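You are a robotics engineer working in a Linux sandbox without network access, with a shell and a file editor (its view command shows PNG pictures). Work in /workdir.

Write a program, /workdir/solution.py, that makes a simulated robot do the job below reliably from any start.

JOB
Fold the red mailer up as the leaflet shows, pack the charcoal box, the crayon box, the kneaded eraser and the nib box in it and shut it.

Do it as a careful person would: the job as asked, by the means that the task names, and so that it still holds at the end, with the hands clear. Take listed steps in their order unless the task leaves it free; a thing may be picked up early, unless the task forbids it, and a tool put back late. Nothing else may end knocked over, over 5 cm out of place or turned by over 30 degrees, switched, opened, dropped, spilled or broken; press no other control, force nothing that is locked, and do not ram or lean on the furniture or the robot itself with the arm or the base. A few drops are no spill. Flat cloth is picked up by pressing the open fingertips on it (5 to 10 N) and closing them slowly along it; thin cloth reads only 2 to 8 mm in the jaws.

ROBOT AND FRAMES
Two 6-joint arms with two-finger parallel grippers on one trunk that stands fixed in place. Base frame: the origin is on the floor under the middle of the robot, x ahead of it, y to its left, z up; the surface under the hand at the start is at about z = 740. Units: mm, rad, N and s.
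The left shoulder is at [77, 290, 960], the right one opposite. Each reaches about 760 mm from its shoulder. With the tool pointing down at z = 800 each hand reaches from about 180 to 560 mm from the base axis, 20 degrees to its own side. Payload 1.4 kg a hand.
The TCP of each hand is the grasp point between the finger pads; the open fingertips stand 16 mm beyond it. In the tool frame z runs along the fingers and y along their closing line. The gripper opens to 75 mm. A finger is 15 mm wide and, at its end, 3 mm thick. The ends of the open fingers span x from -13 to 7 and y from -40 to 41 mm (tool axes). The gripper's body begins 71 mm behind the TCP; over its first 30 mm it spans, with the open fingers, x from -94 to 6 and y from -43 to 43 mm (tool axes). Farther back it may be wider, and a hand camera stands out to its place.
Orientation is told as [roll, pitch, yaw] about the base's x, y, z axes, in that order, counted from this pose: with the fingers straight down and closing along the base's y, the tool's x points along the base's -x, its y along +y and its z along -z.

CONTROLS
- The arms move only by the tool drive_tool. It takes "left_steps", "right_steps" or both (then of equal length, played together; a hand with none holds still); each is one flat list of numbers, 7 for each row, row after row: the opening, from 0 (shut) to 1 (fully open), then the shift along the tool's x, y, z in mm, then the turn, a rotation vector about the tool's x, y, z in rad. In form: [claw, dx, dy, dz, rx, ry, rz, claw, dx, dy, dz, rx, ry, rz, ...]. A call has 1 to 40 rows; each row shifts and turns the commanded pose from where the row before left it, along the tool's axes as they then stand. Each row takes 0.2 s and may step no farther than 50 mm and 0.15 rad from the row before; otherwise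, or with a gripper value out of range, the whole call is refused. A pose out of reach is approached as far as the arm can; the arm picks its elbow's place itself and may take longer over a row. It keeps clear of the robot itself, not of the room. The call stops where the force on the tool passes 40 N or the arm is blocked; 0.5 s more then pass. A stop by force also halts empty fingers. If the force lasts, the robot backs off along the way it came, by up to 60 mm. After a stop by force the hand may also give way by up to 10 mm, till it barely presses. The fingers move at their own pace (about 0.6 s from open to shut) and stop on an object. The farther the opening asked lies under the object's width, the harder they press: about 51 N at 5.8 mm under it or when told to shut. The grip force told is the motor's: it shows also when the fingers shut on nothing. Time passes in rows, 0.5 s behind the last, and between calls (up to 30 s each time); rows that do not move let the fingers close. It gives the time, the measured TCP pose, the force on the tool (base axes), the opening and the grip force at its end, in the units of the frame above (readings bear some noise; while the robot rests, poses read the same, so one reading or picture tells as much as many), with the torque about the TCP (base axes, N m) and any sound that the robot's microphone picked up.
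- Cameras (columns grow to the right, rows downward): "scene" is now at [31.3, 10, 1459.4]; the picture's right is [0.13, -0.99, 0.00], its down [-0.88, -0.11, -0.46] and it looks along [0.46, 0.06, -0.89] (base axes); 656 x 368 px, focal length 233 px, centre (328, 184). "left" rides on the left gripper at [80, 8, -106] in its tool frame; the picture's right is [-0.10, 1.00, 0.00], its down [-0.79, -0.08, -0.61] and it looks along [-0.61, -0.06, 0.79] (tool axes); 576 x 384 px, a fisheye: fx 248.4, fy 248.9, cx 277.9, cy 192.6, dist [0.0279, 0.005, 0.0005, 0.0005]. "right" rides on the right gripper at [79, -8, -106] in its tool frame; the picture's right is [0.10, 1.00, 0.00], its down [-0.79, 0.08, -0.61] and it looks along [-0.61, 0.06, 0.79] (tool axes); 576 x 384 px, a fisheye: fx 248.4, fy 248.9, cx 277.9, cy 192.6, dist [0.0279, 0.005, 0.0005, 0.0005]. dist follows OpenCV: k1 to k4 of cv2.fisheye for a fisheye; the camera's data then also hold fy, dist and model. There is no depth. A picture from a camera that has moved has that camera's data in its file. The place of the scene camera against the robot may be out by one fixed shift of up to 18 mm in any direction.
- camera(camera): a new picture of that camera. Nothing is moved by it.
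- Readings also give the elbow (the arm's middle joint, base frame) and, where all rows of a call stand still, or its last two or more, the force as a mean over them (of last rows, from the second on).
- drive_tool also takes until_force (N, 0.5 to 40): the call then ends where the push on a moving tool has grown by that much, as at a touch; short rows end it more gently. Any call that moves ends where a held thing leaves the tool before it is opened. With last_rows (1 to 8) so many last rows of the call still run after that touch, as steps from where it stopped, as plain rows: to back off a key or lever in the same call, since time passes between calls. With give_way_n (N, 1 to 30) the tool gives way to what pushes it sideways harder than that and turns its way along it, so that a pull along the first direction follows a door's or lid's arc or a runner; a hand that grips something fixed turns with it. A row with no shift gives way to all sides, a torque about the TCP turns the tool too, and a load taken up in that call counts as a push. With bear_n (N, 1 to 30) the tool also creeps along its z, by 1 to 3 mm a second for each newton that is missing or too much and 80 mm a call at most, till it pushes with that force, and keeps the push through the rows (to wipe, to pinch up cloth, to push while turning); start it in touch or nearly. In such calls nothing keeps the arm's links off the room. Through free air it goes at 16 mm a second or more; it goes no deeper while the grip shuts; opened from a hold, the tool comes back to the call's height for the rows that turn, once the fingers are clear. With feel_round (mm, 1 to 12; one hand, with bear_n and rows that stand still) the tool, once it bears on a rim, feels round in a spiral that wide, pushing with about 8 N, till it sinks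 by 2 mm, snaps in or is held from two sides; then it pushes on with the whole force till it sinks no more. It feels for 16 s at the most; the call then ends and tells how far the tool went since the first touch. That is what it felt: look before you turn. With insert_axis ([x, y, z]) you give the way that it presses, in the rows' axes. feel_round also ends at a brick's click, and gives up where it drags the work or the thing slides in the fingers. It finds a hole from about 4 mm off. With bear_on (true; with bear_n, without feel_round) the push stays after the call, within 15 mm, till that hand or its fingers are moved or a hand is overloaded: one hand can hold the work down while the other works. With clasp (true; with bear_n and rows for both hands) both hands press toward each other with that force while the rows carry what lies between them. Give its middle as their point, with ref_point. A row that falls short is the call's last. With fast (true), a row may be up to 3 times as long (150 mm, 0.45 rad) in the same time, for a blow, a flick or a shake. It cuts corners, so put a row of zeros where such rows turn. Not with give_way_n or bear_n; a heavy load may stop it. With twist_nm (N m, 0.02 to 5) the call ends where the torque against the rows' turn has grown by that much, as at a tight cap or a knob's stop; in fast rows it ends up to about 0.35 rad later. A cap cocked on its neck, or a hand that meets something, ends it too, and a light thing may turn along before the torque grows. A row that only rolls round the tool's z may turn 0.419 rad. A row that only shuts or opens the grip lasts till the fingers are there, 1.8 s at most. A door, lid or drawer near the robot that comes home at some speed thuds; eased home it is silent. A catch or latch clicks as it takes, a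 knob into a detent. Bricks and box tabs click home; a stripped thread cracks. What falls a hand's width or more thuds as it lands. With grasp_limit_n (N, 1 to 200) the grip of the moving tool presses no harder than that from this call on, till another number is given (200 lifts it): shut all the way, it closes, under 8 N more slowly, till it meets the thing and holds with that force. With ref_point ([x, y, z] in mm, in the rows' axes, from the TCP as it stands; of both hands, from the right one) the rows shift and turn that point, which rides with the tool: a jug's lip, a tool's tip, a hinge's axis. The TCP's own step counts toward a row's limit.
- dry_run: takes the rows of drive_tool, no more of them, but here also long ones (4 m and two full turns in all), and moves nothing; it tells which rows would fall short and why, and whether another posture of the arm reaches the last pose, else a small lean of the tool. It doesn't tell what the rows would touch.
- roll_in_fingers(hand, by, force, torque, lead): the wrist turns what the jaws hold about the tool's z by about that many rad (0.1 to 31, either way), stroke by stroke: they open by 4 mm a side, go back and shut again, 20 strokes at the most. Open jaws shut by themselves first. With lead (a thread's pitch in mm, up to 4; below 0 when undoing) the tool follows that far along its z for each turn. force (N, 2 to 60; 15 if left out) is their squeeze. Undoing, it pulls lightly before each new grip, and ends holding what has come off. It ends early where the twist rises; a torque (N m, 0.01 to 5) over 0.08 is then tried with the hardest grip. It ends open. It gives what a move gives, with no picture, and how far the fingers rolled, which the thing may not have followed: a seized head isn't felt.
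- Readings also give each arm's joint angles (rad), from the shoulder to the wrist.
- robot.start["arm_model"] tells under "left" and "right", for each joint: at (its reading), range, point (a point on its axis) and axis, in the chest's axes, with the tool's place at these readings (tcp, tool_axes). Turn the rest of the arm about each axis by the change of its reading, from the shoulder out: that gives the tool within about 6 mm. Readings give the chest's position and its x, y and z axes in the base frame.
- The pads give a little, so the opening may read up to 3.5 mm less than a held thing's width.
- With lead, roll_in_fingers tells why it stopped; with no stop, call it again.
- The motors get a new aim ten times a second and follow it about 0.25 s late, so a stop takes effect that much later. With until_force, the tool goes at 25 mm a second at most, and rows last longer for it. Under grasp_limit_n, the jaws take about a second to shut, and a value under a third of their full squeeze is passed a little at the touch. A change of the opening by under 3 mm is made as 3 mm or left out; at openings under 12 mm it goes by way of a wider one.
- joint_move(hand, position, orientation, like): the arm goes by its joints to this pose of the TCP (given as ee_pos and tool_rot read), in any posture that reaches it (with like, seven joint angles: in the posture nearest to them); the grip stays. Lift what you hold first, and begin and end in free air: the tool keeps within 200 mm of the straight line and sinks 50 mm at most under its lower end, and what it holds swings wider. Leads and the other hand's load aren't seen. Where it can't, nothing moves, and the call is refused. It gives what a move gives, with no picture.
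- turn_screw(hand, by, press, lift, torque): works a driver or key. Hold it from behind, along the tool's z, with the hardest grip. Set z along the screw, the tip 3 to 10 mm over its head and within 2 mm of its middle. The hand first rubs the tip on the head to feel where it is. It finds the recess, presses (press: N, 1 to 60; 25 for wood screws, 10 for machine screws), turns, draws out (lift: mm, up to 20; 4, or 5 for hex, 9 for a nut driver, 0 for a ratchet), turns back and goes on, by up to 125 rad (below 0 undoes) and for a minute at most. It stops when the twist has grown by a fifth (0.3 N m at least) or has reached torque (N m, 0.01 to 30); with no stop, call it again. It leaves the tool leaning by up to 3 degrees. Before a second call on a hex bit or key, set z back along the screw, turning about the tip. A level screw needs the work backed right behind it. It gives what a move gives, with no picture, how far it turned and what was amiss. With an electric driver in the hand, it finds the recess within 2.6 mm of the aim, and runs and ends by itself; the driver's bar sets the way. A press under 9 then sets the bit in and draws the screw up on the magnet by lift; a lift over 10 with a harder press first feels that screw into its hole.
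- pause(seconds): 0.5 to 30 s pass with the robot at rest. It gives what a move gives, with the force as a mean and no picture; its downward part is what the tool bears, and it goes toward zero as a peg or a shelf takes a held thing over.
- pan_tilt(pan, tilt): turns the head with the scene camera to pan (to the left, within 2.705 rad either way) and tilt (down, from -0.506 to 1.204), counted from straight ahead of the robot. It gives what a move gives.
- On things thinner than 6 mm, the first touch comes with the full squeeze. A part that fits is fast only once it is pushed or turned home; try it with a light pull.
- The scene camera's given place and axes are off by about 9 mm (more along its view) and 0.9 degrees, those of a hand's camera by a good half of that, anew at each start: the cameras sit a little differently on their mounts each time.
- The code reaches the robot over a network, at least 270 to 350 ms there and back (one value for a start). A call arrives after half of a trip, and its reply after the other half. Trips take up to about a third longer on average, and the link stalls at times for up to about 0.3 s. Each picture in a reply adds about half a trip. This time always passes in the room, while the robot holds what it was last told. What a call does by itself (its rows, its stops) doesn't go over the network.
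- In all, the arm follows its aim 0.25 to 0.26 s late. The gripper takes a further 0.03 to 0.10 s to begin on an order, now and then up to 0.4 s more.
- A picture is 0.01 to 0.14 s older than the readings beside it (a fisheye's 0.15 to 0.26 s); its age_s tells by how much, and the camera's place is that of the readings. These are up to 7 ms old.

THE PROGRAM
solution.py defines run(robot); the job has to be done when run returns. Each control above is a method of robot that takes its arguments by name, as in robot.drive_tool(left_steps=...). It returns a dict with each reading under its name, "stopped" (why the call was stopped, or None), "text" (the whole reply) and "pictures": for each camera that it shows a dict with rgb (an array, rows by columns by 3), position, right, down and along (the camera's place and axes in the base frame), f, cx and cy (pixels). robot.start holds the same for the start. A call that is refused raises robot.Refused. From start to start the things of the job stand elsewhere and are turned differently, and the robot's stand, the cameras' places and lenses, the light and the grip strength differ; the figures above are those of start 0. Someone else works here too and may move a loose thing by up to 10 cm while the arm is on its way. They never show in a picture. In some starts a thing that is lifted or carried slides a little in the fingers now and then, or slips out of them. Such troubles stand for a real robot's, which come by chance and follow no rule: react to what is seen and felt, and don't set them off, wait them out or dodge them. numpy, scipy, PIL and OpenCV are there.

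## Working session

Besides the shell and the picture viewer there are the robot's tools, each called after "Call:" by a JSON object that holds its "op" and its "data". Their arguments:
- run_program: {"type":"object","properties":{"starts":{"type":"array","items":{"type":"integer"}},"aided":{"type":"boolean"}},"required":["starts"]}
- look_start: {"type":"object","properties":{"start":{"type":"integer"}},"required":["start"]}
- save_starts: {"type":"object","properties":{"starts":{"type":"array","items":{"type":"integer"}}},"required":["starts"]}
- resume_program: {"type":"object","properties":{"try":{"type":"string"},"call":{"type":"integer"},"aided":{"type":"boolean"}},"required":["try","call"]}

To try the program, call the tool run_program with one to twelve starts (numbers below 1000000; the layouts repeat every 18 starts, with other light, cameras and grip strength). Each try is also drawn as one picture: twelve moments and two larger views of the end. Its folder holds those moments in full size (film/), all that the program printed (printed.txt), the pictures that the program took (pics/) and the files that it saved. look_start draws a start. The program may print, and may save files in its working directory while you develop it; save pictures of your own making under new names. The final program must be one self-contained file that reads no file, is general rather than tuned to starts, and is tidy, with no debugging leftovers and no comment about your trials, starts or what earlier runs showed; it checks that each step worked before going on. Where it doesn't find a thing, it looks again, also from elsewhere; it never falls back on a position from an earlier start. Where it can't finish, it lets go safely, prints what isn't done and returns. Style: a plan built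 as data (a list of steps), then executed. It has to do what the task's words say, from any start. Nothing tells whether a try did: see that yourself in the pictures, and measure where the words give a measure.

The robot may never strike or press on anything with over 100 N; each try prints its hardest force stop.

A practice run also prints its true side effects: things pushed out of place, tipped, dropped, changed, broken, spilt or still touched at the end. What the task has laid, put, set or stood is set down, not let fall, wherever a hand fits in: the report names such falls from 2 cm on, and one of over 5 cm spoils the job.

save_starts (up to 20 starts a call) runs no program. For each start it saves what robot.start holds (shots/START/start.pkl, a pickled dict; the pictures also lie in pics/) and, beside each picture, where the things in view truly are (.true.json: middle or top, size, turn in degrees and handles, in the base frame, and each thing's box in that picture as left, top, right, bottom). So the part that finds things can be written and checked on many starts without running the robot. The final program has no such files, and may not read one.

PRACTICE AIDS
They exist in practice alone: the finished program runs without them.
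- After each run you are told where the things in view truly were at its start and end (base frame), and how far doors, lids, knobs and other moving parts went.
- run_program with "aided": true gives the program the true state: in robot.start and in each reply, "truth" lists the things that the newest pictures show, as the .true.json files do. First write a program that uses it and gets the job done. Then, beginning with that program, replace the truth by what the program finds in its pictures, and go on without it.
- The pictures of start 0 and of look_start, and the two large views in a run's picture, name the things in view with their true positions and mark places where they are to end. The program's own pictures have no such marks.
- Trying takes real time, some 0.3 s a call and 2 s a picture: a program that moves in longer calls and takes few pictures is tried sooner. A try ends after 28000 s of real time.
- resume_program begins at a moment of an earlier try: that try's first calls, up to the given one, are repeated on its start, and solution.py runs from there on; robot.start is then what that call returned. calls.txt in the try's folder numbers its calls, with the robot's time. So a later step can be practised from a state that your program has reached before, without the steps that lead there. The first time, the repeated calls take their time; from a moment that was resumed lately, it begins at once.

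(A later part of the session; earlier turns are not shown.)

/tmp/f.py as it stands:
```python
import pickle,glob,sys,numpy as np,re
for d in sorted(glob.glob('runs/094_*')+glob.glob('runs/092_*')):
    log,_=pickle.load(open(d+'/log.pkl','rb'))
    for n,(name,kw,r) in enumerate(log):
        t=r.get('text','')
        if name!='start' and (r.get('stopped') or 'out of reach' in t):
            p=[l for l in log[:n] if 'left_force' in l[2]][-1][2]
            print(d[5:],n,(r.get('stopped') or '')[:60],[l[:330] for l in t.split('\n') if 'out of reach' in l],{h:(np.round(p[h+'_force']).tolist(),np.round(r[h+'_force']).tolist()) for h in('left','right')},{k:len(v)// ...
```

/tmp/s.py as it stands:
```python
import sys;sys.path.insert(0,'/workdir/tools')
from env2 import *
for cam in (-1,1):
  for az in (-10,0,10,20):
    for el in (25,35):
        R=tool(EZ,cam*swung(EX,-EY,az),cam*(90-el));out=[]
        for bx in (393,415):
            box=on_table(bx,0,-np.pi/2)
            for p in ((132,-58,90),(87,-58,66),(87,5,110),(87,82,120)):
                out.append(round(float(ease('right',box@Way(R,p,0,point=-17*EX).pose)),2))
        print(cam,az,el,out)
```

```bash
cd /workdir && python tools/final.py /tmp/f.py && sed -n 1,560p /tmp/f.py
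```

```text
unused {'rays'}
undefined set()
twice set()
2070 lines; over 120: 35 over 132: [544, 578, 650, 653, 666]
no doc ['raise_back', 'fold_ear', 'press_home', 'fold_wing', 'parking_spot']
"""Folds the red mailer up, packs the four things in it and shuts it.

PLAN, near the end, lists the steps. Each is tried till the cameras show that it is done.
Lengths are in mm and forces in N; creases and leans are in degrees, other angles in rad.
The box's own axes start in the middle of its floor: x to its right, y to its back wall, z up.
"""
import copy
import re
from collections import Counter, namedtuple
from contextlib import suppress
from functools import cache, partial
from itertools import product

import numpy as np
import cv2
from scipy.ndimage import gaussian_filter1d
from scipy.spatial import ConvexHull
from scipy.spatial.transform import Rotation as Rot


# ---- Poses and the arms' kinematics ----

HANDS = ('left', 'right')
SIDE = {'left': 1.0, 'right': -1.0}
DOWN = np.diag([-1.0, 1.0, -1.0])
EX, EY, EZ = np.eye(3)
UPPER, FORE, FORE_BEND, WRIST, PALM, CRANK = 264.0, 252.2, 0.2402, 74.0, 166.3, 44.0
Q_LOW = np.array([-2.58, -1.53, 0.04, -1.53, 0.04, -2.05])
Q_HIGH = np.array([3.01, 2.05, 3.05, 1.53, 3.10, 2.05])


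def unit(v):
    v = np.asarray(v, float)
    return v / np.linalg.norm(v)


def turn(v):
    return cv2.Rodrigues(np.asarray(v, float))[0]


def rotvec(R):
    return Rot.from_matrix(R).as_rotvec()


def pose(R=None, p=(0, 0, 0)):
    T = np.eye(4)
    if R is not None:
        T[:3, :3] = R
    T[:3, 3] = p
    return T


def inv(T):
    return pose(T[:3, :3].T, -T[:3, :3].T @ T[:3, 3])


def apply(T, points):
    return np.asarray(points, float) @ T[:3, :3].T + T[:3, 3]


def read_pose(reply, hand):
    return pose(Rot.from_euler('xyz', reply[hand + '_tool_rot']).as_matrix() @ DOWN, reply[hand + '_ee_pos'])


def chain(hand, q):
    """Tool pose, joint axes and points on them for six joint angles."""
    s = SIDE[hand]
    out = np.array([np.cos(q[0]), -s * np.sin(q[0]), 0.0])
    n = np.array([-out[1], out[0], 0.0])

    def way(a):
        return np.sin(a) * out + np.cos(a) * EZ
    foot = np.array([60.0, 300.0 * s, 960.0])
    shoulder = foot + 20.0 * out
    elbow = shoulder + UPPER * way(q[1])
    wrist = elbow + FORE * way(q[1] + q[2] - FORE_BEND)
    pitch = q[1] + q[2] + q[3]
    d, a = way(pitch), way(pitch - np.pi / 2)
    knuckle = wrist + WRIST * d
    R = turn(s * a * (q[4] - np.pi / 2)) @ np.column_stack([-a, n, d]) @ turn(-s * q[5] * EZ)
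    T = pose(R, knuckle + PALM * R[:, 2] + CRANK * R[:, 0])
    axes = np.array([-s * EZ, n, n, n, s * a, -s * R[:, 2]])
    return T, axes, np.array([foot, shoulder, elbow, wrist, knuckle, knuckle])


def forward(hand, q):
    return chain(hand, q)[0]


def jacobian(hand, q):
    T, axes, points = chain(hand, q)
    return np.vstack([np.cross(axes, T[:3, 3] - points).T, axes.T])


def joints(hand, T):
    """Joint angles for a tool pose and how far (rad) they are from the nearest limit."""
    s = SIDE[hand]
    R = T[:3, :3]
    k = T[:3, 3] - PALM * R[:, 2] - CRANK * R[:, 0] - np.array([60.0, 300.0 * s, 960.0])
    out = unit([k[0], k[1], 0.0])
    n = np.array([-out[1], out[0], 0.0])
    pitch = np.arctan2(R[:, 2] @ out, R[2, 2]) % (2 * np.pi)
    d = np.sin(pitch) * out + np.cos(pitch) * EZ
    a = -np.cos(pitch) * out + np.sin(pitch) * EZ
    swing = np.arcsin(np.clip(R[:, 2] @ n, -1, 1))
    rest = (turn(a * swing) @ np.column_stack([-a, n, d])).T @ R
    w = k - WRIST * d - 20.0 * out
    r = np.linalg.norm(w)
    c = (r * r - UPPER ** 2 - FORE ** 2) / (2 * UPPER * FORE)
    bend = np.arccos(np.clip(c, -1, 1))
    q1 = np.arctan2(w @ out, w[2]) - np.arctan2(FORE * np.sin(bend), UPPER + FORE * np.cos(bend))
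    q2 = bend + FORE_BEND
    q = np.array([-s * np.arctan2(out[1], out[0]), q1, q2, pitch - q1 - q2,
                  np.pi / 2 + s * swing, -s * np.arctan2(rest[1, 0], rest[0, 0])])
    return q, min((q - Q_LOW).min(), (Q_HIGH - q).min(), (UPPER + FORE - 8.0 - r) / 200.0)


# ---- Lenses ----

def camera_pose(picture):
    u, _, vt = np.linalg.svd(np.column_stack([picture['right'], picture['down'], picture['along']]))
    return pose(u @ vt, picture['position'])


def project(picture, p):
    """Pixels of points that are given in the camera's own axes."""
    r = np.maximum(np.hypot(p[..., 0], p[..., 1]), 1e-9)
    if 'dist' in picture:
        t = np.arctan2(r, p[..., 2])
        k, t2 = picture['dist'], t * t
        scale = t * (1 + t2 * (k[0] + t2 * (k[1] + t2 * (k[2] + t2 * k[3])))) / r
    else:
        scale = 1.0 / np.maximum(p[..., 2], 1e-3)
    return np.stack([picture['cx'] - 0.5 + picture['f'] * scale * p[..., 0],
                     picture['cy'] - 0.5 + picture.get('fy', picture['f']) * scale * p[..., 1]], -1)


def rays(picture, pixels):
    """Unit directions, in the camera's own axes, of pixels."""
    pixels = np.asarray(pixels, float)
    x = (pixels[..., 0] + 0.5 - picture['cx']) / picture['f']
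    y = (pixels[..., 1] + 0.5 - picture['cy']) / picture.get('fy', picture['f'])
    d = np.maximum(np.hypot(x, y), 1e-9)
    if 'dist' in picture:
        t, k = d.copy(), picture['dist']
        for _ in range(8):
            t2 = t * t
            t = d / (1 + t2 * (k[0] + t2 * (k[1] + t2 * (k[2] + t2 * k[3]))))
    else:
        t = np.arctan(d)
    return np.stack([x / d * np.sin(t), y / d * np.sin(t), np.cos(t)], -1)


# ---- The mailer ----

TABLE, CARD = 740.0, 3.0


def mirrored(half):
    return half + [(-x, y) for x, y in half[::-1]]


def blank():
    """The mailer's panels, flat: name -> parent, point on the crease, crease axis, outline."""
    panels = {
        'floor': (None, (0, 51.6), -EX, mirrored([(98.2, -51.6), (98.2, 51.6)])),
        'front': ('floor', (0, -51.6), -EX,
                  mirrored([(4, -93.6), (9, -97.5), (10.5, -103.7), (94.8, -103.7), (94.8, -51.6)])),
        'back': ('floor', (0, 51.6), EX, mirrored([(94.8, 51.6), (94.8, 104.5)])),
        'lid': ('back', (0, 104.5), EX, mirrored([(86.9, 104.5), (86.9, 203.8)])),
        'tuck': ('lid', (0, 203.8), EX,
                 mirrored([(82.3, 203.8), (81.6, 232.0), (77.5, 241.0), (69.5, 247.3), (60.0, 249.4)])),
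    }
    ear = [(94.8, 54.7), (138.0, 54.7), (141.5, 58.0), (141.5, 85.9), (115.4, 100.8), (94.8, 101.5)]
    for tag, s in (('L', -1), ('R', 1)):
        for name, parent, crease, outline in (
                ('front ear', 'front', 94.8, [(x, -y) for x, y in ear[::-1]]),
                ('back ear', 'back', 94.8, ear),
                ('outer', 'floor', 98.2, [(98.2, -52.6), (151.2, -52.6), (151.2, 52.6), (98.2, 52.6)]),
                ('top', 'outer ' + tag, 151.2, [(151.2, -48.8), (158.2, -48.6), (158.2, 48.6), (151.2, 48.8)]),
                ('inner', 'top ' + tag, 158.2, [(158.2, -48.6), (207.9, -45.5), (207.9, 45.5), (158.2, 48.6)]),
                ('wing', 'lid', 86.9, [(86.9, 107.5), (99.3, 109.6), (113.4, 121.4), (130.0, 147.4),
                                       (130.0, 181.0), (86.9, 196.4)])):
            panels[name + ' ' + tag] = (parent, (s * crease, 0), -s * EY, [(s * x, y) for x, y in outline[::s]])
    return {name: (parent, np.array([*at, 0.0]), axis, np.array([(x, y, 0.0) for x, y in outline]))
            for name, (parent, at, axis, outline) in panels.items()}


PANELS = blank()


def frames(angles):
    """Each panel's flat coordinates -> the box's axes (origin on the table), for crease angles in degrees."""
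    out = {}
    for name, (parent, at, axis, _) in PANELS.items():
        R = turn(axis * np.radians(angles.get(name, 0.0)))
        out[name] = (out[parent] if parent else pose(None, CARD / 2 * EZ)) @ pose(R, at - R @ at)
    return out


def on_table(x, y, yaw):
    return pose(turn(yaw * EZ), (x, y, TABLE))


def place_of(T):
    return np.array([T[0, 3], T[1, 3], np.arctan2(T[1, 0], T[0, 0])])


def along_outline(outline, step, margin):
    """Points along a panel's outline, and the outline's direction at each."""
    points, ways = [], []
    for a, b in zip(outline, np.roll(outline, -1, 0)):
        length = np.linalg.norm(b - a)
        if length > 2 * margin:
            t = np.linspace(margin, length - margin, int(length / step) + 2)
            points.append(a + t[:, None] * (b - a) / length)
            ways.append(np.tile((b - a) / length, (len(t), 1)))
    return np.vstack(points), np.vstack(ways)


def rims():
    """Points round every panel of the flat blank: place, direction, the panel's number, and whether card ends there."""
    points, ways = zip(*[along_outline(outline, 5.0, 3.0) for *_, outline in PANELS.values()])
    owners = np.repeat(np.arange(len(PANELS)), list(map(len, points)))
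    points, ways = np.vstack(points), np.vstack(ways)
    cut = np.array([all(cv2.pointPolygonTest(outline[:, :2].astype(np.float32), (float(x), float(y)), True) < -3.5
                        for *_, outline in PANELS.values()) for x, y, _ in points + 5.0 * np.cross(ways, EZ)])
    crease = np.any([(np.abs(np.cross(points - at, axis)[:, 2]) < 0.3) & np.isin(owners, [k, NAMES.index(parent)])
                     for k, (parent, at, axis, _) in enumerate(PANELS.values()) if parent], 0)
    return points, ways, owners, cut, crease


def panel_map():
    """The number of the panel, counted from 1, at each millimetre of the flat blank."""
    numbers = np.zeros((2 * MAP_REACH + 1, 2 * MAP_REACH + 1), np.uint8)
    for k, (*_, outline) in enumerate(PANELS.values()):
        cv2.fillPoly(numbers, [(outline[:, 1::-1] + MAP_REACH).round().astype(np.int32)], k + 1)
    return numbers


def hangs_on(name):
    return [name] + hangs_on(PANELS[name][0]) if name else []


NAMES, MAP_REACH = list(PANELS), 260
RIM, RIM_WAYS, RIM_PANEL, RIM_OPEN, RIM_CREASE = rims()
PANEL_MAP = panel_map()
MOVED_BY = np.array([[crease in hangs_on(name) for crease in NAMES[1:]] for name in NAMES])
FLAT_EDGES = RIM[RIM_OPEN] + CARD * EZ, RIM_WAYS[RIM_OPEN]


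# ---- The arms' flaws and shapes ----

LINK_MASS = np.array([1.5, 1.0, 0.45, 0.4, 0.6])
STIFFNESS = np.array([80.0, 80.0, 80.0, 10.0, 10.0, 10.0])
FLAWS = {'zero': (np.zeros(6), [0.015, 0.012, 0.012, 0.04, 0.04, 0.02]),
         'sag': (0.053 / STIFFNESS, 0.012 / STIFFNESS),
         'play': (np.array([2.2, 2.2, 2.2, 1.3, 1.3, 1.3]) * 1e-3, [6e-4] * 6),
         'stand': (np.zeros(6), [0.005, 0.005, 0.005, 6, 6, 3]),
         'mount': (np.zeros(6), [0.008, 0.008, 0.008, 4, 4, 4]),
         'lens': (np.zeros(3), [1.5, 1.5, 1.0])}
FLAW_MEAN, FLAW_SPREAD = [np.concatenate([v[i] for v in FLAWS.values()]) for i in (0, 1)]


def twist(x):
    return pose(turn(x[:3]), x[3:6])


def gravity(hand, q):
    """The torque (N m) that the arm's own weight puts on each joint."""
    T, axes, at = chain(hand, q)
    centres = np.array([(at[1] + at[2]) / 2, (at[2] + at[3]) / 2, 0.2 * at[3] + 0.8 * at[4],
                        at[4] + 20 * T[:3, 2], at[4] + 75 * T[:3, 2] + 8 * T[:3, 0]])
    load = np.triu(np.ones((6, 5)), -1) * LINK_MASS
    lever = load @ centres - load.sum(1)[:, None] * at
    return 9.81e-3 * (axes[:, 1] * lever[:, 0] - axes[:, 0] * lever[:, 1])


def true_pose(hand, flaws, q, load):
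    """Where the tool truly is when the motors read q and the joints bear this load."""
    middle = pose(None, (400, 0, TABLE))
    return (middle @ twist(flaws[18:24]) @ inv(middle)
            @ forward(hand, q + flaws[:6] + flaws[6:12] * load + flaws[12:18] * np.tanh(load / 0.05)))


def block(xs, ys, zs):
    return np.array([(x, y, z) for x in xs for y in ys for z in zs], float)


def rod(a, b, radius):
    u = unit(np.cross(b - a, [0.3, 0.5, 0.1]))
    v = np.cross(unit(b - a), u)
    return np.array([end + radius * (np.cos(t) * u + np.sin(t) * v)
                     for end in (a, b) for t in np.arange(8) * np.pi / 4])


def hand_parts(hand, width):
    """The hand as the corners of convex parts, in tool axes."""
    cuts = [(16, -6, 7, 2.5), (0, -17, 7.5, 4), (-24, -38, 9, 10), (-36, -55, 9.5, 15), (-47, -94, 10, 20),
            (-64, -94, 10, 24)]
    parts = [np.vstack([block((x0, x1), (s * width / 2, s * (width / 2 + thick)), [z]) for z, x0, x1, thick in pair])
             for s in (-1, 1) for pair in zip(cuts, cuts[1:])]
    y = 8 * SIDE[hand]
    return parts + [block((-94, 10), (-43, 43), (-82, -55)), block((-94, -70), (-18, 18), (-112, -82)),
                    rod(np.array([-44, 0, -82]), np.array([-44, 0, -195]), 31),
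                    block((-20, 72), (y - 8, y + 8), (-126, -114)), block((68, 100), (y - 15, y + 15), (-136, -104))]


def arm_parts(hand, T, width):
    """The hand, wrist and arm as convex parts in the base frame."""
    _, axes, at = chain(hand, joints(hand, T)[0])
    out = SIDE[hand] * axes[4]
    return [apply(T, part) for part in hand_parts(hand, width)] + [
        rod(at[4] + 25 * out, at[4] + 90 * out, 32), rod(at[3] - 36 * axes[3], at[3] + 36 * axes[3], 36),
        rod(at[3], at[4] + 60 * out, 30), rod(at[2], at[3], 68), rod(at[1], at[2], 60)]


def clears(hand, way, points, margin):
    """Whether an arm at a waypoint keeps off those of some points that stand above the table."""
    points = points[points[:, 2] > TABLE + 12]
    for part in arm_parts(hand, way.pose, way.opening):
        near = points[((points > part.min(0) - margin) & (points < part.max(0) + margin)).all(1)]
        if len(near):
            planes = ConvexHull(part).equations
            if (near @ planes[:, :3].T + planes[:, 3]).max(1).min() < margin:
                return False
    return True


# ---- Pictures ----

def sample(image, pixels):
    if not len(pixels):
        return np.zeros(pixels.shape[:-1] + image.shape[2:], np.float32)
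    flat = np.asarray(pixels, np.float32).reshape(len(pixels), -1, 2)
    return cv2.remap(image, flat, None, cv2.INTER_LINEAR).reshape(pixels.shape[:-1] + image.shape[2:])


def slopes(f, x, steps):
    r = f(x)
    return r, np.column_stack([(f(x + d) - r) / s for d, s in zip(np.diag(steps), steps)])


def disc(radius):
    return cv2.getStructuringElement(cv2.MORPH_ELLIPSE, (2 * radius + 1, 2 * radius + 1))


def table_grid(xs, ys, height):
    return np.dstack([*np.meshgrid(xs, ys, indexing='ij'), np.full((len(xs), len(ys)), TABLE + height)])


class View:
    """A picture, its camera's true pose, and which of its pixels the robot does not hide."""

    def __init__(self, name, picture, camera):
        self.name, self.picture, self.camera = name, picture, camera
        self.rgb = picture['rgb'].astype(np.float32)
        r, g, b = cv2.split(self.rgb)
        self.redness = r - (g + b) / 2
        r, g, b = cv2.split(cv2.GaussianBlur(self.rgb, (0, 0), 0.8))
        self.red = ((r > 1.45 * g + 6) & (r > 1.35 * b + 6) & (g - b < 0.2 * (r - b) + 4)).astype(np.float32)
        self.reds = np.dstack([r - g, (r - g) / (r + g + 10)])
        rows, columns = np.indices(r.shape)
        rim = 278 if 'dist' in picture else np.inf
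        self.clear = (np.hypot(columns - picture['cx'], rows - picture['cy']) < rim).astype(np.float32)

    def pixels(self, points):
        return project(self.picture, apply(inv(self.camera), points))

    def turned(self, spin):
        other = copy.copy(self)
        other.camera = self.camera @ pose(turn(spin))
        return other

    def without(self, parts, margin):
        """The view with some convex parts masked out."""
        other, mask = copy.copy(self), np.zeros(self.clear.shape, np.uint8)
        for part in parts:
            p = apply(inv(self.camera), (part[:, None] + part).reshape(-1, 3) / 2)
            p = p[p[:, 2] > 0.1 * np.linalg.norm(p, axis=1)]
            if len(p):
                cv2.fillConvexPoly(mask, cv2.convexHull(project(self.picture, p).round().astype(np.int32)), 1)
        other.clear = self.clear * (1 - cv2.dilate(mask, disc(margin)))
        return other

    def at(self, image, points):
        return sample(image, self.pixels(points))

    def red_ends(self, pixels, normals, window):
        """For each pixel, the sharpest end of red along its outward normal, and whether there is one."""
        t = np.arange(-window - 3, window + 3.1, 0.25)
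        profile = sample(self.redness, pixels[:, None] + t[None, :, None] * normals[:, None])
        fall = -4 * gaussian_filter1d(profile, 5, axis=1, order=1)[:, 12:-12]
        best = fall.argmax(1)
        found = pixels + (t[12:-12][best] - 0.25)[:, None] * normals
        good = (fall.max(1) > 4) & (best > 0) & (best < fall.shape[1] - 1)
        return found, good & (sample(self.clear, found) > 0.99) & (sample(self.clear, pixels) > 0.99)


def with_lens(picture, lens):
    return dict(picture, cx=picture['cx'] + lens[0], cy=picture['cy'] + lens[1], f=picture['f'] + lens[2],
                fy=picture.get('fy', picture['f']) + lens[2])


def edge_normals(picture, points, ways):
    pixels = project(picture, points)
    d = project(picture, points + 0.5 * ways) - pixels
    return pixels, np.column_stack([-d[:, 1], d[:, 0]]) / np.maximum(np.linalg.norm(d, axis=1), 1e-9)[:, None]


class Shot:
    """A picture together with the arms' readings when it was taken."""

    def __init__(self, name, picture, arms):
        self.name, self.picture = name, picture
        self.states = {hand: (arm.q, arm.load(), arm.width) for hand, arm in arms.items()}
        if name in arms:
            self.mount = arms[name].mount
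            self.states[name] = (joints(name, camera_pose(picture) @ inv(self.mount))[0], *self.states[name][1:])

    def camera(self, flaws):
        if self.name not in HANDS:
            return camera_pose(self.picture) @ twist(flaws)
        return true_pose(self.name, flaws, *self.states[self.name][:2]) @ twist(flaws[24:30]) @ self.mount

    def view(self, flaws):
        own = flaws[self.name]
        view = View(self.name, with_lens(self.picture, own[30:]) if self.name in HANDS else self.picture, self.camera(own))
        for hand, (q, load, width) in self.states.items():
            parts = arm_parts(hand, true_pose(hand, flaws[hand], q, load), width)
            view = view.without(parts[:13] if hand == self.name else parts, 7 if self.name in HANDS else 4)
        return view


# ---- Seeing the mailer ----

SURVEY_XS, SURVEY_YS = np.arange(100.0, 900.0, 4.0), np.arange(-460.0, 460.0, 4.0)
WATCHED = ('front', 'back', 'lid', 'tuck', 'wing L', 'wing R')


def panel_poses(box, angles):
    return box @ np.array(list(frames(angles).values()))


def rim_points(panels):
    return np.einsum('nij,nj->ni', panels[RIM_PANEL, :3, :3], RIM) + panels[RIM_PANEL, :3, 3]


def hits(panels, eye, points):
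    """For each panel and each line from an eye to a point, how far along it they meet (1 is at the point)."""
    back = np.linalg.inv(panels)
    start, ways = back[:, :3, :3] @ eye + back[:, :3, 3], back[:, :3, :3] @ (points - eye).T
    t = -start[:, 2:] / (ways[:, 2] + 1e-9)
    x, y = [np.clip(start[:, i, None] + t * ways[:, i] + MAP_REACH + 0.5, 0, 2 * MAP_REACH).astype(int) for i in (0, 1)]
    return np.where((PANEL_MAP[x, y] == 1 + np.arange(len(panels))[:, None]) & (t > 0), t, np.inf)


class Outline:
    """The mailer's edges that a view should show: where red ends, and cut edges that cross red card as stripes."""

    def __init__(self, view, panels):
        self.view, eye, own = view, view.camera[:3, 3], panels[RIM_PANEL]
        points, ways = [np.einsum('nij,nj->ni', own[:, :3, :3], v) for v in (RIM, RIM_WAYS)]
        points, face = points + own[:, :3, 3], own[:, :3, 2]
        distance = np.linalg.norm(eye - points, axis=1)
        toward = (eye - points) / distance[:, None]
        beyond = np.cross(ways, face)
        facing, edge_on = np.sign((face * toward).sum(1))[:, None], (beyond * toward).sum(1)
        ways, outward = ways * facing, np.cross(ways * facing, toward)
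        across = np.linalg.norm(outward, axis=1) + 1e-9
        before = hits(panels, eye, points - 1.5 * beyond)
        before[RIM_PANEL, np.arange(len(RIM))] = np.inf
        beside = hits(panels, eye, points + 1.8 * outward / across[:, None]).min(0)
        stripe = np.isfinite(beside)
        points = points + CARD / 2 * facing * ~stripe[:, None] * face
        pixels, normals = edge_normals(view.picture, apply(inv(view.camera), points), ways @ view.camera[:3, :3])
        keep = ((before.min(0) > 1) & (beside > 1 - 2.0 / distance) & (across > 0.3) & (distance > 110)
                & (toward @ view.camera[:3, 2] < -0.2) & (sample(view.clear, pixels) > 0.99)
                & (~stripe | (~RIM_CREASE & (edge_on > 0.3))))
        reach = 1.3 + stripe * view.picture['f'] * CARD / 2 * edge_on / across / distance
        self.probes = (reach[:, None] * np.where(stripe[:, None], [-1, 1, 0], [-1, -1, 1]))[keep]
        self.points, self.pixels, self.normals, self.panel = points[keep], pixels[keep], normals[keep], RIM_PANEL[keep]

    def response(self, offsets):
        """How much less red the picture is at each edge than beside it, at offsets along the edge's normal."""
        t = self.probes[:, None, :] + offsets[:, None]
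        reds = sample(self.view.reds, self.pixels[:, None, None] + t[..., None] * self.normals[:, None, None])
        return reds[:, :, :2].min(2) - reds[:, :, 2]

    def borne_out(self):
        return np.clip(self.response(np.array([-0.8, 0.0, 0.8]))[..., 1].max(1) / 0.12, 0, 1)

    def offsets(self, window):
        """How far off each edge is found, in pixels, and whether it is found."""
        t = np.arange(-window, window + 0.1, 0.2)
        fall, share = np.moveaxis(self.response(t), -1, 0)
        merit = fall * (share > 0.06) * (1 - 0.4 * (t / (window + 1)) ** 2)
        best = merit.argmax(1)
        return t[best], (merit.max(1) > 6) & (best > 0) & (best < len(t) - 1)

    def gradients(self):
        return np.column_stack([((self.view.pixels(self.points + 0.1 * e) - self.pixels) * self.normals).sum(1) / 0.1
                                for e in np.eye(3)])


def evidence(views, box, angles):
    """For each edge point that the views should show: how well they bear it out, and its panel's number."""
    panels = panel_poses(box, angles)
    outlines = [Outline(view, panels) for view in views]
    return np.concatenate([o.borne_out() for o in outlines]), np.concatenate([o.panel for o in outlines])


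def covered(view, panels):
    """The red area, in square centimetres, that the panels cover in a view, less twice the area that is not red."""
    mask = np.zeros(view.red.shape, np.uint8)
    pixels = view.pixels(rim_points(panels))
    for k in range(len(panels)):
        cv2.fillPoly(mask, [pixels[RIM_PANEL == k].round().astype(np.int32)], 1)
    scale = np.linalg.norm(view.camera[:3, 3] - panels[0, :3, 3]) / view.picture['f'] / 10
    return ((3 * view.red[mask > 0] - 2) * view.clear[mask > 0]).sum() * scale ** 2


def likeness(views, box, angles):
    return (evidence(views, box, angles)[0] - 0.4).sum() + 0.5 * sum(covered(v, panel_poses(box, angles)) for v in views)


def fit_mailer(views, box, angles, windows=(6, 4, 3, 2, 2)):
    """Refines the mailer's pose and creases; each camera may be turned a little, too."""
    n = len(NAMES) + 5
    spread = np.r_[0.01, 0.01, 0.1, 15, 15, 0.5, np.full(n - 6, np.radians(4)),
                   np.repeat([0.003 if view.name in HANDS else 0.001 for view in views], 3)]
    x = np.zeros(len(spread))

    def state():
        return (box @ twist(x[:6]), {**angles, **{name: angles[name] + np.degrees(d) for name, d in zip(NAMES[1:], x[6:n])}},
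                [view.turned(spin) for view, spin in zip(views, x[n:].reshape(-1, 3))])
    for window in windows:
        now, creases, turned = state()
        panels, rows, wanted = panel_poses(now, creases), [], []
        axes = np.array([T[:3, :3] @ PANELS[name][2] for name, T in zip(NAMES, panels)])[1:]
        hinges = np.array([apply(T, PANELS[name][1]) for name, T in zip(NAMES, panels)])[1:]
        for k, view in enumerate(turned):
            outline = Outline(view, panels)
            (off, found), g, p = outline.offsets(window if view.name in HANDS else 1 + window / 2), outline.gradients(), outline.points
            J = np.zeros((len(p), len(x)))
            J[:, :6] = np.hstack([np.cross(p - now[:3, 3], g) @ now[:3, :3], g @ now[:3, :3]])
            J[:, 6:n] = (np.cross(p[:, None] - hinges, g[:, None]) * axes).sum(2) * MOVED_BY[outline.panel]
            J[:, n + 3 * k:n + 3 * k + 3] = -np.cross(p - view.camera[:3, 3], g) @ view.camera[:3, :3]
            rows.append(J[found])
            wanted.append(off[found] + J[found] @ x)
        J, wanted = np.vstack(rows), np.concatenate(wanted)
        for scale in (window, window / 2, window / 3, window / 4):
            weighed = J.T / (1 + ((wanted - J @ x) / scale) ** 2) / 0.7 ** 2
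            x = np.linalg.solve(weighed @ J + np.diag(spread ** -2.0), weighed @ wanted)
    return state()


def find_mailer(view, box, angles, turns):
    """The mailer's rough pose, from the patch of table that it covers with red, and how well that matches."""
    eye, options = view.camera[:3, 3], []
```

```bash
cd /workdir && sed -n 560,1120p /tmp/f.py
```

```text
    eye, options = view.camera[:3, 3], []
    signs = view.at((2 * view.red - 1) * view.clear, table_grid(SURVEY_XS, SURVEY_YS, CARD))
    for yaw in place_of(box)[2] + np.radians(turns):
        shape = np.zeros((141, 141), np.uint8)
        for T, (*_, outline) in zip(panel_poses(on_table(*box[:2, 3], yaw), angles), PANELS.values()):
            sight = apply(T, outline) - eye
            patch = eye + sight * (TABLE + CARD - eye[2]) / sight[:, 2:] - box[:3, 3]
            cv2.fillPoly(shape, [(70 + patch[:, 1::-1] / 4).round().astype(np.int32)], 1)
        pattern = 2 * shape.astype(np.float32) - cv2.dilate(shape, disc(6))
        score = cv2.filter2D(signs, -1, pattern / np.abs(pattern).sum(), borderType=cv2.BORDER_CONSTANT)
        i, j = np.unravel_index(score.argmax(), score.shape)
        options.append((score[i, j], SURVEY_XS[i], SURVEY_YS[j], yaw))
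    return on_table(*max(options)[1:]), max(options)[0]


def variants(angles, name):
    """The states that one crease can give; with its back wall half up, the blank may rock onto its lid."""
    states = [{**angles, name: a, name.replace('top', 'inner'): a}
              for a in (np.arange(-55, 92, 2.0) if name == 'lid' else np.arange(-15, 91 if name[:5] in ('outer', 'top L', 'top R') else 112, 3.0))]
    if name == 'back':
        return [{**state, 'floor': rocked} for state in states for rocked in {0.0, state[name] * (12 < state[name] < 70)}]
    return states


def follow(views, box, angles, creases):
    """The mailer's state, with some creases sought over their whole range, and the share of its edges borne out."""
    angles, turned = dict(angles), views
    for _ in range(3 if creases else 2):
        for name in creases:
            angles = max(variants(angles, name),
                         key=lambda tried: likeness(turned, box, tried) - abs(tried[name] - angles[name]) / 40)
        fitted, found, turned = fit_mailer(views, box, angles)
        box = on_table(*place_of(fitted))
    angles.update({name: found[name] for name in (*WATCHED, *creases) if not name.startswith('top')})
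    return evidence(turned, fitted, found)[0].mean(), box, angles


def track(views, box, angles, creases):
    """Follows the mailer from its last state; where that fits badly, seeks its place and all its creases anew."""
    best = follow(views, box, angles, creases)
    for sought, least in ((creases, 0.8), ([name for name in NAMES[1:] if not name.startswith('inner')], 0.72)):
        if best[0] < least:
            rough = find_mailer(views[0], box, angles, range(0, 360, 4))[0]
            best = max([best] + [follow(views, at, angles, sought) for at in (rough, best[1])], key=lambda fit: fit[0])
    return best


# ---- Seeing the things to pack ----

ITEMS = {'kneaded eraser': (42.0, 32.0), 'nib box': (52.0, 26.0), 'charcoal box': (82.0, 32.0),
         'crayon box': (70.0, 30.0)}
ITEM_HEIGHT = 16.0
CONTRAST = {'kneaded eraser': 0.5, 'nib box': 0.35, 'charcoal box': 0.9, 'crayon box': 0.4}
PRINT = {'label': (0.46, -0.26, 0.10), 'brand': (0.24, 0.20, 0.38), 'above': (0.5, 0.14, 0.5), 'below': (0.5, -0.5, -0.3)}


def footprint(name, margin=0.0):
    x, y = np.array(ITEMS[name]) / 2 + margin
    return block((-x, 0, x), (-y, 0, y), [0])


def tint(name, rgb):
    """How much each pixel has of an item's colour, from 0 to 1."""
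    r, g, b = np.moveaxis(rgb / (rgb.sum(-1, keepdims=True) + 30), -1, 0)
    share = {'kneaded eraser': np.minimum(b - r, 1.5 * (b - g)) / 0.08 - 0.6,
             'nib box': np.minimum(g - r, g - b) / 0.05 - 0.5,
             'crayon box': np.minimum(r - g, 1.5 * (g - b) - 0.25 * (r - b)) / 0.04 - 0.7,
             'charcoal box': 2.4 - np.ptp([r, g, b], axis=0) / 0.04}[name]
    return np.clip(share, 0, 1)


def stencil(points, step, n):
    """How much of each cell of a grid round the origin the hull of some points covers."""
    hull = cv2.convexHull((points[:, 1::-1] * 4 / step + 4 * n + 1.5).round().astype(np.int32))
    fine = cv2.fillConvexPoly(np.zeros((8 * n + 4, 8 * n + 4), np.float32), hull, 1)
    return cv2.resize(fine, None, fx=0.25, fy=0.25, interpolation=cv2.INTER_AREA)


def match_item(view, name, xs, ys, yaws, base, foot=0.0):
    """An item's best match on a grid of places, by its colour and white label; its foot shows shifted from its top."""
    step, size = xs[1] - xs[0], np.array([*ITEMS[name], 0])
    n = int((np.linalg.norm(size) / 2 + np.abs(foot).max() + 10) / step)
    grid = table_grid(*[v[0] + step * np.arange(-n, len(v) + n) for v in (xs, ys)], base + ITEM_HEIGHT)
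    rgb, options = view.at(view.rgb, grid), []
    white, colour, clear = np.log(rgb.min(2) + 25), tint(name, rgb), view.at(view.clear, grid)

    def mean(layer, area):
        return cv2.filter2D(layer, -1, area / area.sum())[n:-n, n:-n]
    for yaw in yaws:
        R = turn(yaw * EZ)
        label, brand, above, below = [stencil(block((-half, half), span, [0]) * size @ R.T, step, n) for half, *span in PRINT.values()]
        body, round_it = [stencil(np.vstack([top, top + foot]), step, n) for top in (footprint(name, m) @ R.T for m in (0, 7))]
        upper = mean(white, above)
        contrast = (mean(white, label) - np.maximum(upper, mean(white, below)) + 0.5 * (mean(white, brand) - upper)) / CONTRAST[name]
        if name == 'charcoal box':
            merit = contrast * np.minimum(mean(colour, above), mean(colour, below))
        else:
            merit = np.maximum(contrast + 0.7, 0) * (mean(colour, body - label) - mean(colour, round_it - body))
        merit *= mean(clear, label + above + below) > 0.97
        i, j = np.unravel_index(merit.argmax(), merit.shape)
        options.append((merit[i, j], xs[i], ys[j], yaw))
    return max(options)


def spot_item(view, name, low, high, base=0.0):
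    """An item's merit and pose within an area of the table."""
    merit, x, y, yaw = match_item(view, name, *[np.arange(a, b, 4.0) for a, b in zip(low, high)], np.radians(range(0, 360, 15)), base)
    sight = view.camera[:3, 3] - (x, y, TABLE + base)
    foot = np.clip(sight * ITEM_HEIGHT / sight[2], -45, 45) * (1, 1, 0)
    for near, turns in ((np.arange(-18.0, 19, 2), range(0, 360, 10)), (np.arange(-4.0, 5), range(-6, 7, 2))):
        merit, x, y, yaw = match_item(view, name, x + near, y + near, yaw + np.radians(turns), base, foot)
    return merit, on_table(x, y, yaw) @ pose(None, base * EZ)


# ---- Moving the arms ----

TIP = np.array([0.0, 0.0, 16.0])
LAG = np.array([4.8, 6.0, 9.0, 6.8, 7.3, 6.2]) * 1e-3
LAG_BY_LOAD = np.array([0.0, 0.85, 0.0, 2.0, 4.0, 0.0]) * 1e-3


class Trouble(Exception):
    """A step could not be done."""


class Way:
    """A waypoint: the tool's turn, where a point of it is, the jaws' opening and the force put on things there."""

    def __init__(self, R, at, opening, force=(0, 0, 0), point=TIP, torque=(0, 0, 0)):
        self.R, self.opening = R, float(opening)
        self.at, self.force, self.point, self.torque = [np.array(v, float) for v in (at, force, point, torque)]
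        self.pose = pose(R, self.at - R @ self.point)

    def but(self, shift=0.0, **changes):
        kept = dict(R=self.R, at=self.at + shift, opening=self.opening, force=self.force, point=self.point,
                    torque=self.torque)
        return Way(**{**kept, **changes})

    def free(self, shift=0.0, **changes):
        return self.but(shift, **{'force': (0, 0, 0), 'torque': (0, 0, 0), **changes})

    def carried(self, T):
        R = T[:3, :3]
        return Way(R @ self.R, apply(T, self.at), self.opening, R @ self.force, self.point, R @ self.torque)

    def about(self, point):
        lever = self.R @ (self.point - point)
        return self.but(-lever, point=point, torque=self.torque + np.cross(lever, self.force))

    def toward(self, other, t):
        start = self.about(other.point)
        at, force, torque = [(1 - t) * getattr(start, k) + t * getattr(other, k) for k in ('at', 'force', 'torque')]
        return Way(self.R @ turn(t * rotvec(self.R.T @ other.R)), at, other.opening, force, other.point, torque)

    def rows_to(self, other, speed):
        start = self.about(other.point)
        return 1 + int(max(np.linalg.norm(other.at - start.at) / speed,
                           np.linalg.norm(rotvec(self.R.T @ other.R)) / min(0.11, 0.04 + speed / 200),
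                           np.linalg.norm((other.force - self.force) * [1, 1, 0.4]) / 1.3,
                           abs(other.opening - self.opening) / 20))


class Arm:
    """Turns true tool poses into rows for the motors, allowing for the arm's flaws and its joints' friction."""

    def __init__(self, hand, reply):
        self.hand = hand
        self.flaws = FLAW_MEAN.copy()
        self.heading = np.zeros(6)
        self.read(reply)
        self.rest(self.reading, 75.0)
        self.mount = inv(self.reading) @ camera_pose(reply['pictures'][hand])

    def read(self, reply):
        self.reading = read_pose(reply, self.hand)
        self.q = joints(self.hand, self.reading)[0]
        self.width = reply[self.hand + '_grip_width']

    def rest(self, command, opening):
        """Starts afresh from where the hand has come to rest."""
        self.command, self.aim = command, self.q
        self.goal = self.here(opening)

    def trail(self):
        return joints(self.hand, self.command)[0] - self.q

    def load(self):
        return gravity(self.hand, self.q) - STIFFNESS * self.trail()

    def now(self):
        return true_pose(self.hand, self.flaws, self.q, self.load())

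    def here(self, opening, point=TIP):
        T = self.now()
        return Way(T[:3, :3], apply(T, point), opening, point=point)

    def laden(self):
        """Whether the jaws are shut on something thicker than card."""
        return self.goal.opening == 0 and self.width > 11

    def solve(self, way):
        """Motor angles that truly give this waypoint, their room to the limits, and the lead the command needs."""
        wrench = np.r_[way.force, way.about(np.zeros(3)).torque] / 1e3
        q, room = joints(self.hand, way.pose)
        for _ in range(3):
            push, weight = jacobian(self.hand, q).T @ wrench, gravity(self.hand, q)
            lead = push / STIFFNESS + self.heading * (LAG + LAG_BY_LOAD * np.abs(weight - push))
            truly = true_pose(self.hand, self.flaws, q, weight - STIFFNESS * lead)
            q, room = joints(self.hand, way.pose @ inv(truly) @ forward(self.hand, q))
        return q, room, lead

    def row(self, way):
        self.heading = np.clip(self.heading + (self.solve(way)[0] - self.aim) / 0.003, -1, 1)
        self.aim, _, lead = self.solve(way)
        command = forward(self.hand, self.aim + lead)
        step = inv(self.command) @ command
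        shift, spin = step[:3, 3], rotvec(step[:3, :3])
        share = 1 / max(1.0, np.linalg.norm(shift) / 49.0, np.linalg.norm(spin) / 0.148)
        self.command, self.goal = self.command @ pose(turn(share * spin), share * shift), way
        return [min(1.0, max(0.0, way.opening / 75.0)), *(share * shift), *(share * spin)]


class Rig:
    """Both arms, driven together along waypoints."""

    def __init__(self, robot):
        self.robot = robot
        self.arms = {hand: Arm(hand, robot.start) for hand in HANDS}
        self.heard, self.views = '', []

    def read(self, reply):
        """Takes in the reply to a move, which outdates the last views."""
        self.heard, self.views = self.heard + reply['text'], []
        for arm in self.arms.values():
            arm.read(reply)
        return reply

    def move(self, paths, speed=25.0, frame=np.eye(4), **options):
        """Takes each hand through its waypoints, the n-th ones together; speed is in mm a row."""
        last, rows = {hand: self.arms[hand].goal for hand in paths}, []
        for k in range(max(map(len, paths.values()))):
            ahead = {hand: path[min(k, len(path) - 1)].carried(frame) for hand, path in paths.items()}
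            n = max(last[hand].rows_to(ahead[hand], speed) for hand in paths)
            rows += [{hand: last[hand].toward(ahead[hand], (i + 1) / n) for hand in paths} for i in range(n)]
            last = ahead
        for hand in paths:
            if min(self.arms[hand].solve(row[hand])[1] for row in rows) < -0.01:
                raise Trouble('the %s hand cannot reach far enough' % hand)
        while rows:
            rows = rows[self.play(rows[:40], options):]

    def play(self, rows, options):
        """Sends rows to the robot and tells how many of them it ran."""
        steps = {hand + '_steps': [] for hand in rows[0]}
        commands = [{hand: arm.command for hand, arm in self.arms.items()}]
        for row in rows:
            for hand, way in row.items():
                steps[hand + '_steps'] += map(float, self.arms[hand].row(way))
            commands.append({hand: arm.command for hand, arm in self.arms.items()})
        try:
            reply = self.read(self.robot.drive_tool(**steps, **options))
        except self.robot.Refused as refusal:
            for hand, arm in self.arms.items():
                arm.rest(commands[0][hand], arm.width)
            raise Trouble('a move was refused: %s' % refusal)
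        why, short = reply['stopped'] or '', re.search(r'out of reach.*?row (\d+)', reply['text'])
        if not (why or short):
            return len(rows)
        pressing = {hand: [arm.goal] for hand, arm in self.arms.items() if hand not in rows[0] and arm.goal.force.any()}
        for hand, arm in self.arms.items():
            arm.rest(arm.reading if why else commands[int(short.group(1))][hand], arm.goal.opening)
        row = re.search(r'row (\d+)', why)
        if 'left the tool' not in why:
            raise Trouble('a move was cut short: ' + (why or 'out of reach'))
        if pressing:
            self.move(pressing)
        return max(1, int(row.group(1))) if row else len(rows)

    def settle(self, hand):
        """Sends a hand that is in free air outright to the pose that its rows should have added up to."""
        command = self.arms[hand].command
        with suppress(self.robot.Refused):
            self.read(self.robot.joint_move(hand=hand, position=command[:3, 3].tolist(),
                                            orientation=Rot.from_matrix(command[:3, :3] @ DOWN).as_euler('xyz').tolist()))


# ---- Ways to hold flaps ----

CORNER = TIP + 6.0 * EX
MIDDLE = np.array([0.0, 35.0, 0.0])
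PINCH_ANGLE, SLIDE_ANGLE = 42.0, 70.0


def swung(a, b, degrees):
    return np.cos(np.radians(degrees)) * np.asarray(a) + np.sin(np.radians(degrees)) * np.asarray(b)


def tool(back, camera, lean=0.0):
    """Tool axes with the wrist toward back, then leaned toward the side that the camera is on."""
    z = -swung(back, camera, lean)
    y = unit(np.cross(z, camera))
    return np.column_stack([np.cross(y, z), y, z])


def fingertip(R, toward, opening, outside=0.0):
    """The tool point at the corner of the finger that lies toward a direction."""
    return CORNER + (opening / 2 + outside) * np.sign(R[:, 1] @ toward) * EY


def ease(hand, T):
    """How well an arm holds a pose: the room in its joints, and between its wrist and the stand's plate."""
    q, room = joints(hand, T)
    _, axes, at = chain(hand, q)
    balls = np.array([at[3], (at[2] + at[3]) / 2, at[4] + 60 * SIDE[hand] * axes[4], at[4],
                      *apply(T, [(85, 0, -120), (-70, 0, -85)])])
    gap = np.hypot(np.maximum(balls[:, 0] - 150, 0), np.maximum(balls[:, 2] - 895, 0))
    return min(room, (gap - [52, 46, 46, 36, 27, 46]).min() / 100)


def placed(x, y, degrees):
    """The box's pose with the blank's middle at x, y, turned from where the lid points straight ahead."""
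    return on_table(x, y, np.radians(degrees - 90)) @ pose(None, -MIDDLE)


def slide(start, end, haste=2.5):
    """Poses of the box on its way from one to another, turning about the blank's middle."""
    a, b = apply(start, MIDDLE), apply(end, MIDDLE)
    spin = rotvec(end[:3, :3] @ start[:3, :3].T)
    count = 1 + int(max(np.linalg.norm(spin) / 0.13, np.linalg.norm(b - a) / 30))
    return [pose(turn(t * spin) @ start[:3, :3], a + min(1.0, haste * t) * (b - a)) @ pose(None, -MIDDLE)
            for t in np.linspace(0, 1, count + 1)[1:]]


class Grip:
    """A way for one hand to take a flap whose crease lies on the table."""

    def __init__(self, hand, name, hinge, length, camera, lean):
        self.hand, self.name, self.length, self.lean = hand, name, length, lean
        self.hinge, self.axis = np.array([*hinge, CARD / 2]), PANELS[name][2]
        self.out, self.camera = np.cross(EZ, self.axis), camera * self.axis

    def along(self, angle):
        return swung(self.out, EZ, angle)

    def tool(self, angle):
        return tool(self.along(angle), self.camera, self.lean)

    def way(self, angle, depth, opening=0.0, press=0.0, torque=0.0):
        lever = (self.length - depth) * self.along(angle)
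        return Way(self.tool(angle), self.hinge + lever, opening, -press * EZ, CORNER,
                   torque * self.axis + press * np.cross(lever, EZ))

    def ease(self, box, angles, depth=15.0):
        return min(ease(self.hand, box @ self.way(angle, depth).pose) for angle in angles)

    def ways_to_take(self):
        edge = self.hinge + self.length * self.out
        return [Way(self.tool(PINCH_ANGLE), edge + 15 * self.out, 0), self.way(PINCH_ANGLE, 15)]

    def ways_to_slide(self):
        return [self.way(SLIDE_ANGLE, 20), self.way(SLIDE_ANGLE - 8, -35)]

    def prying(self, angle, opening, press=0.0, torque=0.0, push=0.0):
        """The jaws span the flap, with one finger on the card just beyond its crease."""
        return Way(self.tool(angle), self.hinge - 11 * self.out + EZ, opening, -press * EZ - push * self.out,
                   fingertip(self.tool(90), -self.out, self.length + 11), torque * self.axis)

    def ways_to_pry(self):
        return [self.prying(86, 0, 22, -300, 7), self.prying(127, 0, 22, 160, 7), self.prying(127, 0),
                self.prying(86, 0).but(55 * EZ), Way(self.tool(90), self.hinge + 55 * self.out, 0)]


SPOTS = {'front': ([(-40, -51.6), (40, -51.6)], 52.1, 0), 'tuck': ([(-35, 203.8), (0, 203.8), (35, 203.8)], 45.6, 0),
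         **{name + tag: ([(s * x, y)], length, bother) for tag, s in ((' L', -1), (' R', 1))
            for name, x, y, length, bother in (('front ear', 94.8, -73, 46.7, 1), ('wing', 86.9, 164, 43.1, 8))}}


@cache
def grips(name):
    hinges, length, _ = SPOTS[name]
    return [Grip(hand, name, hinge + 4 * camera * PANELS[name][2][:2], length, camera, lean)
            for hand in HANDS for hinge in hinges for camera in (-1, 1) for lean in (0, 8, 19, 32)]


# ---- The state of the job ----

BENCH = pose(None, (0, 0, TABLE))


def upright(camera):
    return tool(EZ, unit(np.asarray(camera) * [1, 1, 0]))


def toward_shoulder(hand, at):
    return unit([60.0 - at[0], 300.0 * SIDE[hand] - at[1], 0.0])


def arc(hand, a, b):
    """Waypoints along a straight line, the wrist turning joint by joint."""
    qa, qb = [joints(hand, way.pose)[0] for way in (a, b)]
    return [a] + [b.but((1 - t) * (a.at - b.at), R=forward(hand, qa + t * (qb - qa))[:3, :3]) for t in (0.25, 0.5, 0.75)] + [b]


def easiest(options, least=0.06):
    """Of (merit, choice) pairs, the best choice."""
    merit, choice = max(options, key=lambda option: option[0], default=(-np.inf, None))
    if merit < least:
        raise Trouble('it lies out of reach')
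    return choice


def cheapest(options):
    return easiest(((-cost, choice) for cost, choice in options), -1e6)


class Job(Rig):
    """The arms together with what is known of the mailer: its pose and its creases' angles."""

    def __init__(self, robot):
        super().__init__(robot)
        self.measured, self.box, self.angles = False, None, dict.fromkeys(PANELS, 0.0)
        self.holder, self.front_rest = None, 0.0
        self.misses = Counter()
        self.items, self.parked, self.packed = {}, set(), set()
        self.clicked, self.latched = set(), {}
        self.leaflet = self.far = self.near = self.leftmost = None
        self.flaws = {'scene': np.zeros(6), **{hand: arm.flaws for hand, arm in self.arms.items()}}

    def shot(self, camera):
        return Shot(camera, self.robot.camera(camera=camera)['pictures'][camera], self.arms)

    def view(self, camera):
        return self.shot(camera).view(self.flaws)

    def outlooks(self):
        """Views from the head and the free hands: first from their places at the sides, then from elsewhere."""
        free = [hand for hand in HANDS if not self.arms[hand].goal.force.any()]
        self.home(*free)
        for x, y, z in ((300, 420, 170), (450, 340, 220), (300, 230, 240), (340, 300, 160)):
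            yield [self.view(camera) for camera in ('scene', *free)]
            spots = {hand: (x, y * SIDE[hand], z) for hand in free}
            self.travel({hand: [Way(upright(toward_shoulder(hand, at)), at, 0)] * 3 for hand, at in spots.items()}, 110, BENCH)

    def look(self, *creases):
        """Finds the mailer anew; the named creases may have moved far."""
        fixed = {**self.latched, **({'front': 90.0} if self.holder else {})}
        for least, views in zip((0.72, 0.68, 0.64, 0.6), self.outlooks()):
            share, box, angles = track(views, self.box, self.angles, creases)
            if share > least:
                self.views, self.box, self.angles = views, box, {**angles, **fixed}
                return
        raise Trouble('the mailer is not seen clearly')

    def lies_at(self, goal, within, degrees):
        return (np.linalg.norm(self.box[:3, 3] - goal[:3, 3]) < within
                and abs(place_of(inv(goal) @ self.box)[2]) < np.radians(degrees))

    def sideways(self):
        """Where the long walls are raised: with the front wall to the right and the lid to the left."""
        return placed(min(max(430.0, self.near + 150), self.far - 245), -75, 100)

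    def facing(self):
        """Where the rest is done: with the front wall toward the robot."""
        return on_table(min(415.0, self.far - 195), 0, -np.pi / 2)

    def room(self, hand, ways, box=None):
        """The least ease of some ways, counting also the table's edge, the leaflet and the other hand's place."""
        least, box = np.inf, self.box if box is None else box
        for way in ways:
            T = box @ way.pose
            least = min(least, ease(hand, T))
            if least < 0:
                break
            if way.force.any():
                q, _, lead = self.arms[hand].solve(way.carried(box))
                least = min(least, ease(hand, forward(hand, q + lead)) - 0.05)
            x, y, z = np.vstack(arm_parts(hand, T, 0)[:-2]).T
            edge = apply(T, TIP)[0] - self.near if way.at[2] < 10 else np.inf
            least = min(least, min(edge, self.far - (x - 0.15 * (z - TABLE)).max(), 220 + (y * SIDE[hand]).min()) / 100)
        return least

    def clear_height(self):
        return 50.0 if self.angles['front'] < 8 else 100.0

    def go(self, hand, *ways, speed=25.0, frame=None, **options):
        self.move({hand: ways}, speed, self.box if frame is None else frame, **options)

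    def goal(self, hand):
        return self.arms[hand].goal.carried(inv(self.box))

    def travel(self, goals, height=0.0, frame=None, **options):
        """Takes hands through the air, no lower than a height."""
        paths = {}
        for hand, ways in goals.items():
            ways = [way.carried(self.box if frame is None else frame) for way in ways]
            ends = [self.arms[hand].goal.free().about(TIP), ways[0].about(TIP)]
            paths[hand] = arc(hand, *[way.but(max(0.0, TABLE + height - way.at[2]) * EZ) for way in ends]) + ways
        self.move(paths, 40.0, **options)

    def home(self, *hands):
        ways = {hand: Way(upright(-EX), (340, 300 * SIDE[hand], TABLE + 160), 0) for hand in hands}
        away = {hand: [way] * 2 for hand, way in ways.items() if np.abs(self.arms[hand].goal.pose - way.pose).max() > 0.01}
        if away:
            self.travel(away, 110, np.eye(4))
        for hand in away:
            self.settle(hand)

    def stand_aside(self, *hands):
        self.travel({hand: [Way(upright(swung(-EX, EY, 45 * SIDE[hand])), (290, 440 * SIDE[hand], 200), 0)] * 3
                     for hand in hands or HANDS}, 110, BENCH)

    def bent(self, name, angle):
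        """Notes where a crease springs back to from an angle."""
        self.angles[name] = max(self.angles[name], 0.68 * angle - 15)

    def let_up(self, hand, shift=70 * EZ):
        way = self.goal(hand)
        self.go(hand, way.free(), way.free(6 * EZ), way.free(14 * EZ), way.free(shift))


# ---- Steps: survey and calibration ----

SCENE_SPREAD = np.array([0.012, 0.012, 0.012, 12.0, 12.0, 14.0])


def find_leaflet(view):
    """Points all over the white leaflet, which leans back from its foot, or None."""
    ys = SURVEY_YS[np.abs(SURVEY_YS) < 370]
    grid = table_grid(SURVEY_XS, ys, 0)
    clear, grey = view.at(view.clear, grid) > 0.99, view.at(view.rgb, grid).min(2)
    white = (clear & (grey > 1.55 * np.median(grey[clear]))).astype(np.uint8)
    _, patches, boxes, _ = cv2.connectedComponentsWithStats(cv2.morphologyEx(white, cv2.MORPH_OPEN, disc(1)))
    for top, k in sorted((top, k) for k, (_, top, wide, _, _) in enumerate(boxes) if wide > 35 and SURVEY_XS[top] > 500):
        across = ys[(patches[top:top + 15] == k).any(0)]
        return np.array([(SURVEY_XS[top] + 0.15 * z, y, TABLE + z)
                         for y in np.linspace(across[0], across[-1], 30) for z in range(0, 260, 10)])
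    return None


def find_edge(view):
    """How far ahead the table's top begins, behind its dark front face."""
    xs, lines = np.arange(185.0, 420.0, 3.0), []
    for skew in np.linspace(-0.04, 0.04, 9):
        grid = table_grid(xs, SURVEY_YS, 0)
        grid[..., 0] += skew * grid[..., 1]
        hidden = view.at(view.clear * (1 - cv2.dilate(view.red, disc(4))), grid) < 0.99
        rise = gaussian_filter1d(np.log(view.at(view.rgb, grid).mean(2) + 10), 1.0, axis=0, order=1)
        lines.append(np.ma.median(np.ma.array(rise, mask=hidden), axis=1).filled(0))
    return xs[np.maximum(np.max(lines, 0), 0.05).argmax()]


def fit_flat(view, box, windows):
    """The flat blank's pose in a camera's axes and the weights of that measurement, or None."""
    (points, ways), seen = FLAT_EDGES, inv(view.camera) @ box
    for window in windows:
        pixels, normals = edge_normals(view.picture, apply(seen, points), ways @ seen[:3, :3].T)
        found, good = view.red_ends(pixels, normals, window)
        if good.sum() < 60:
            return None

        def miss(x):
```

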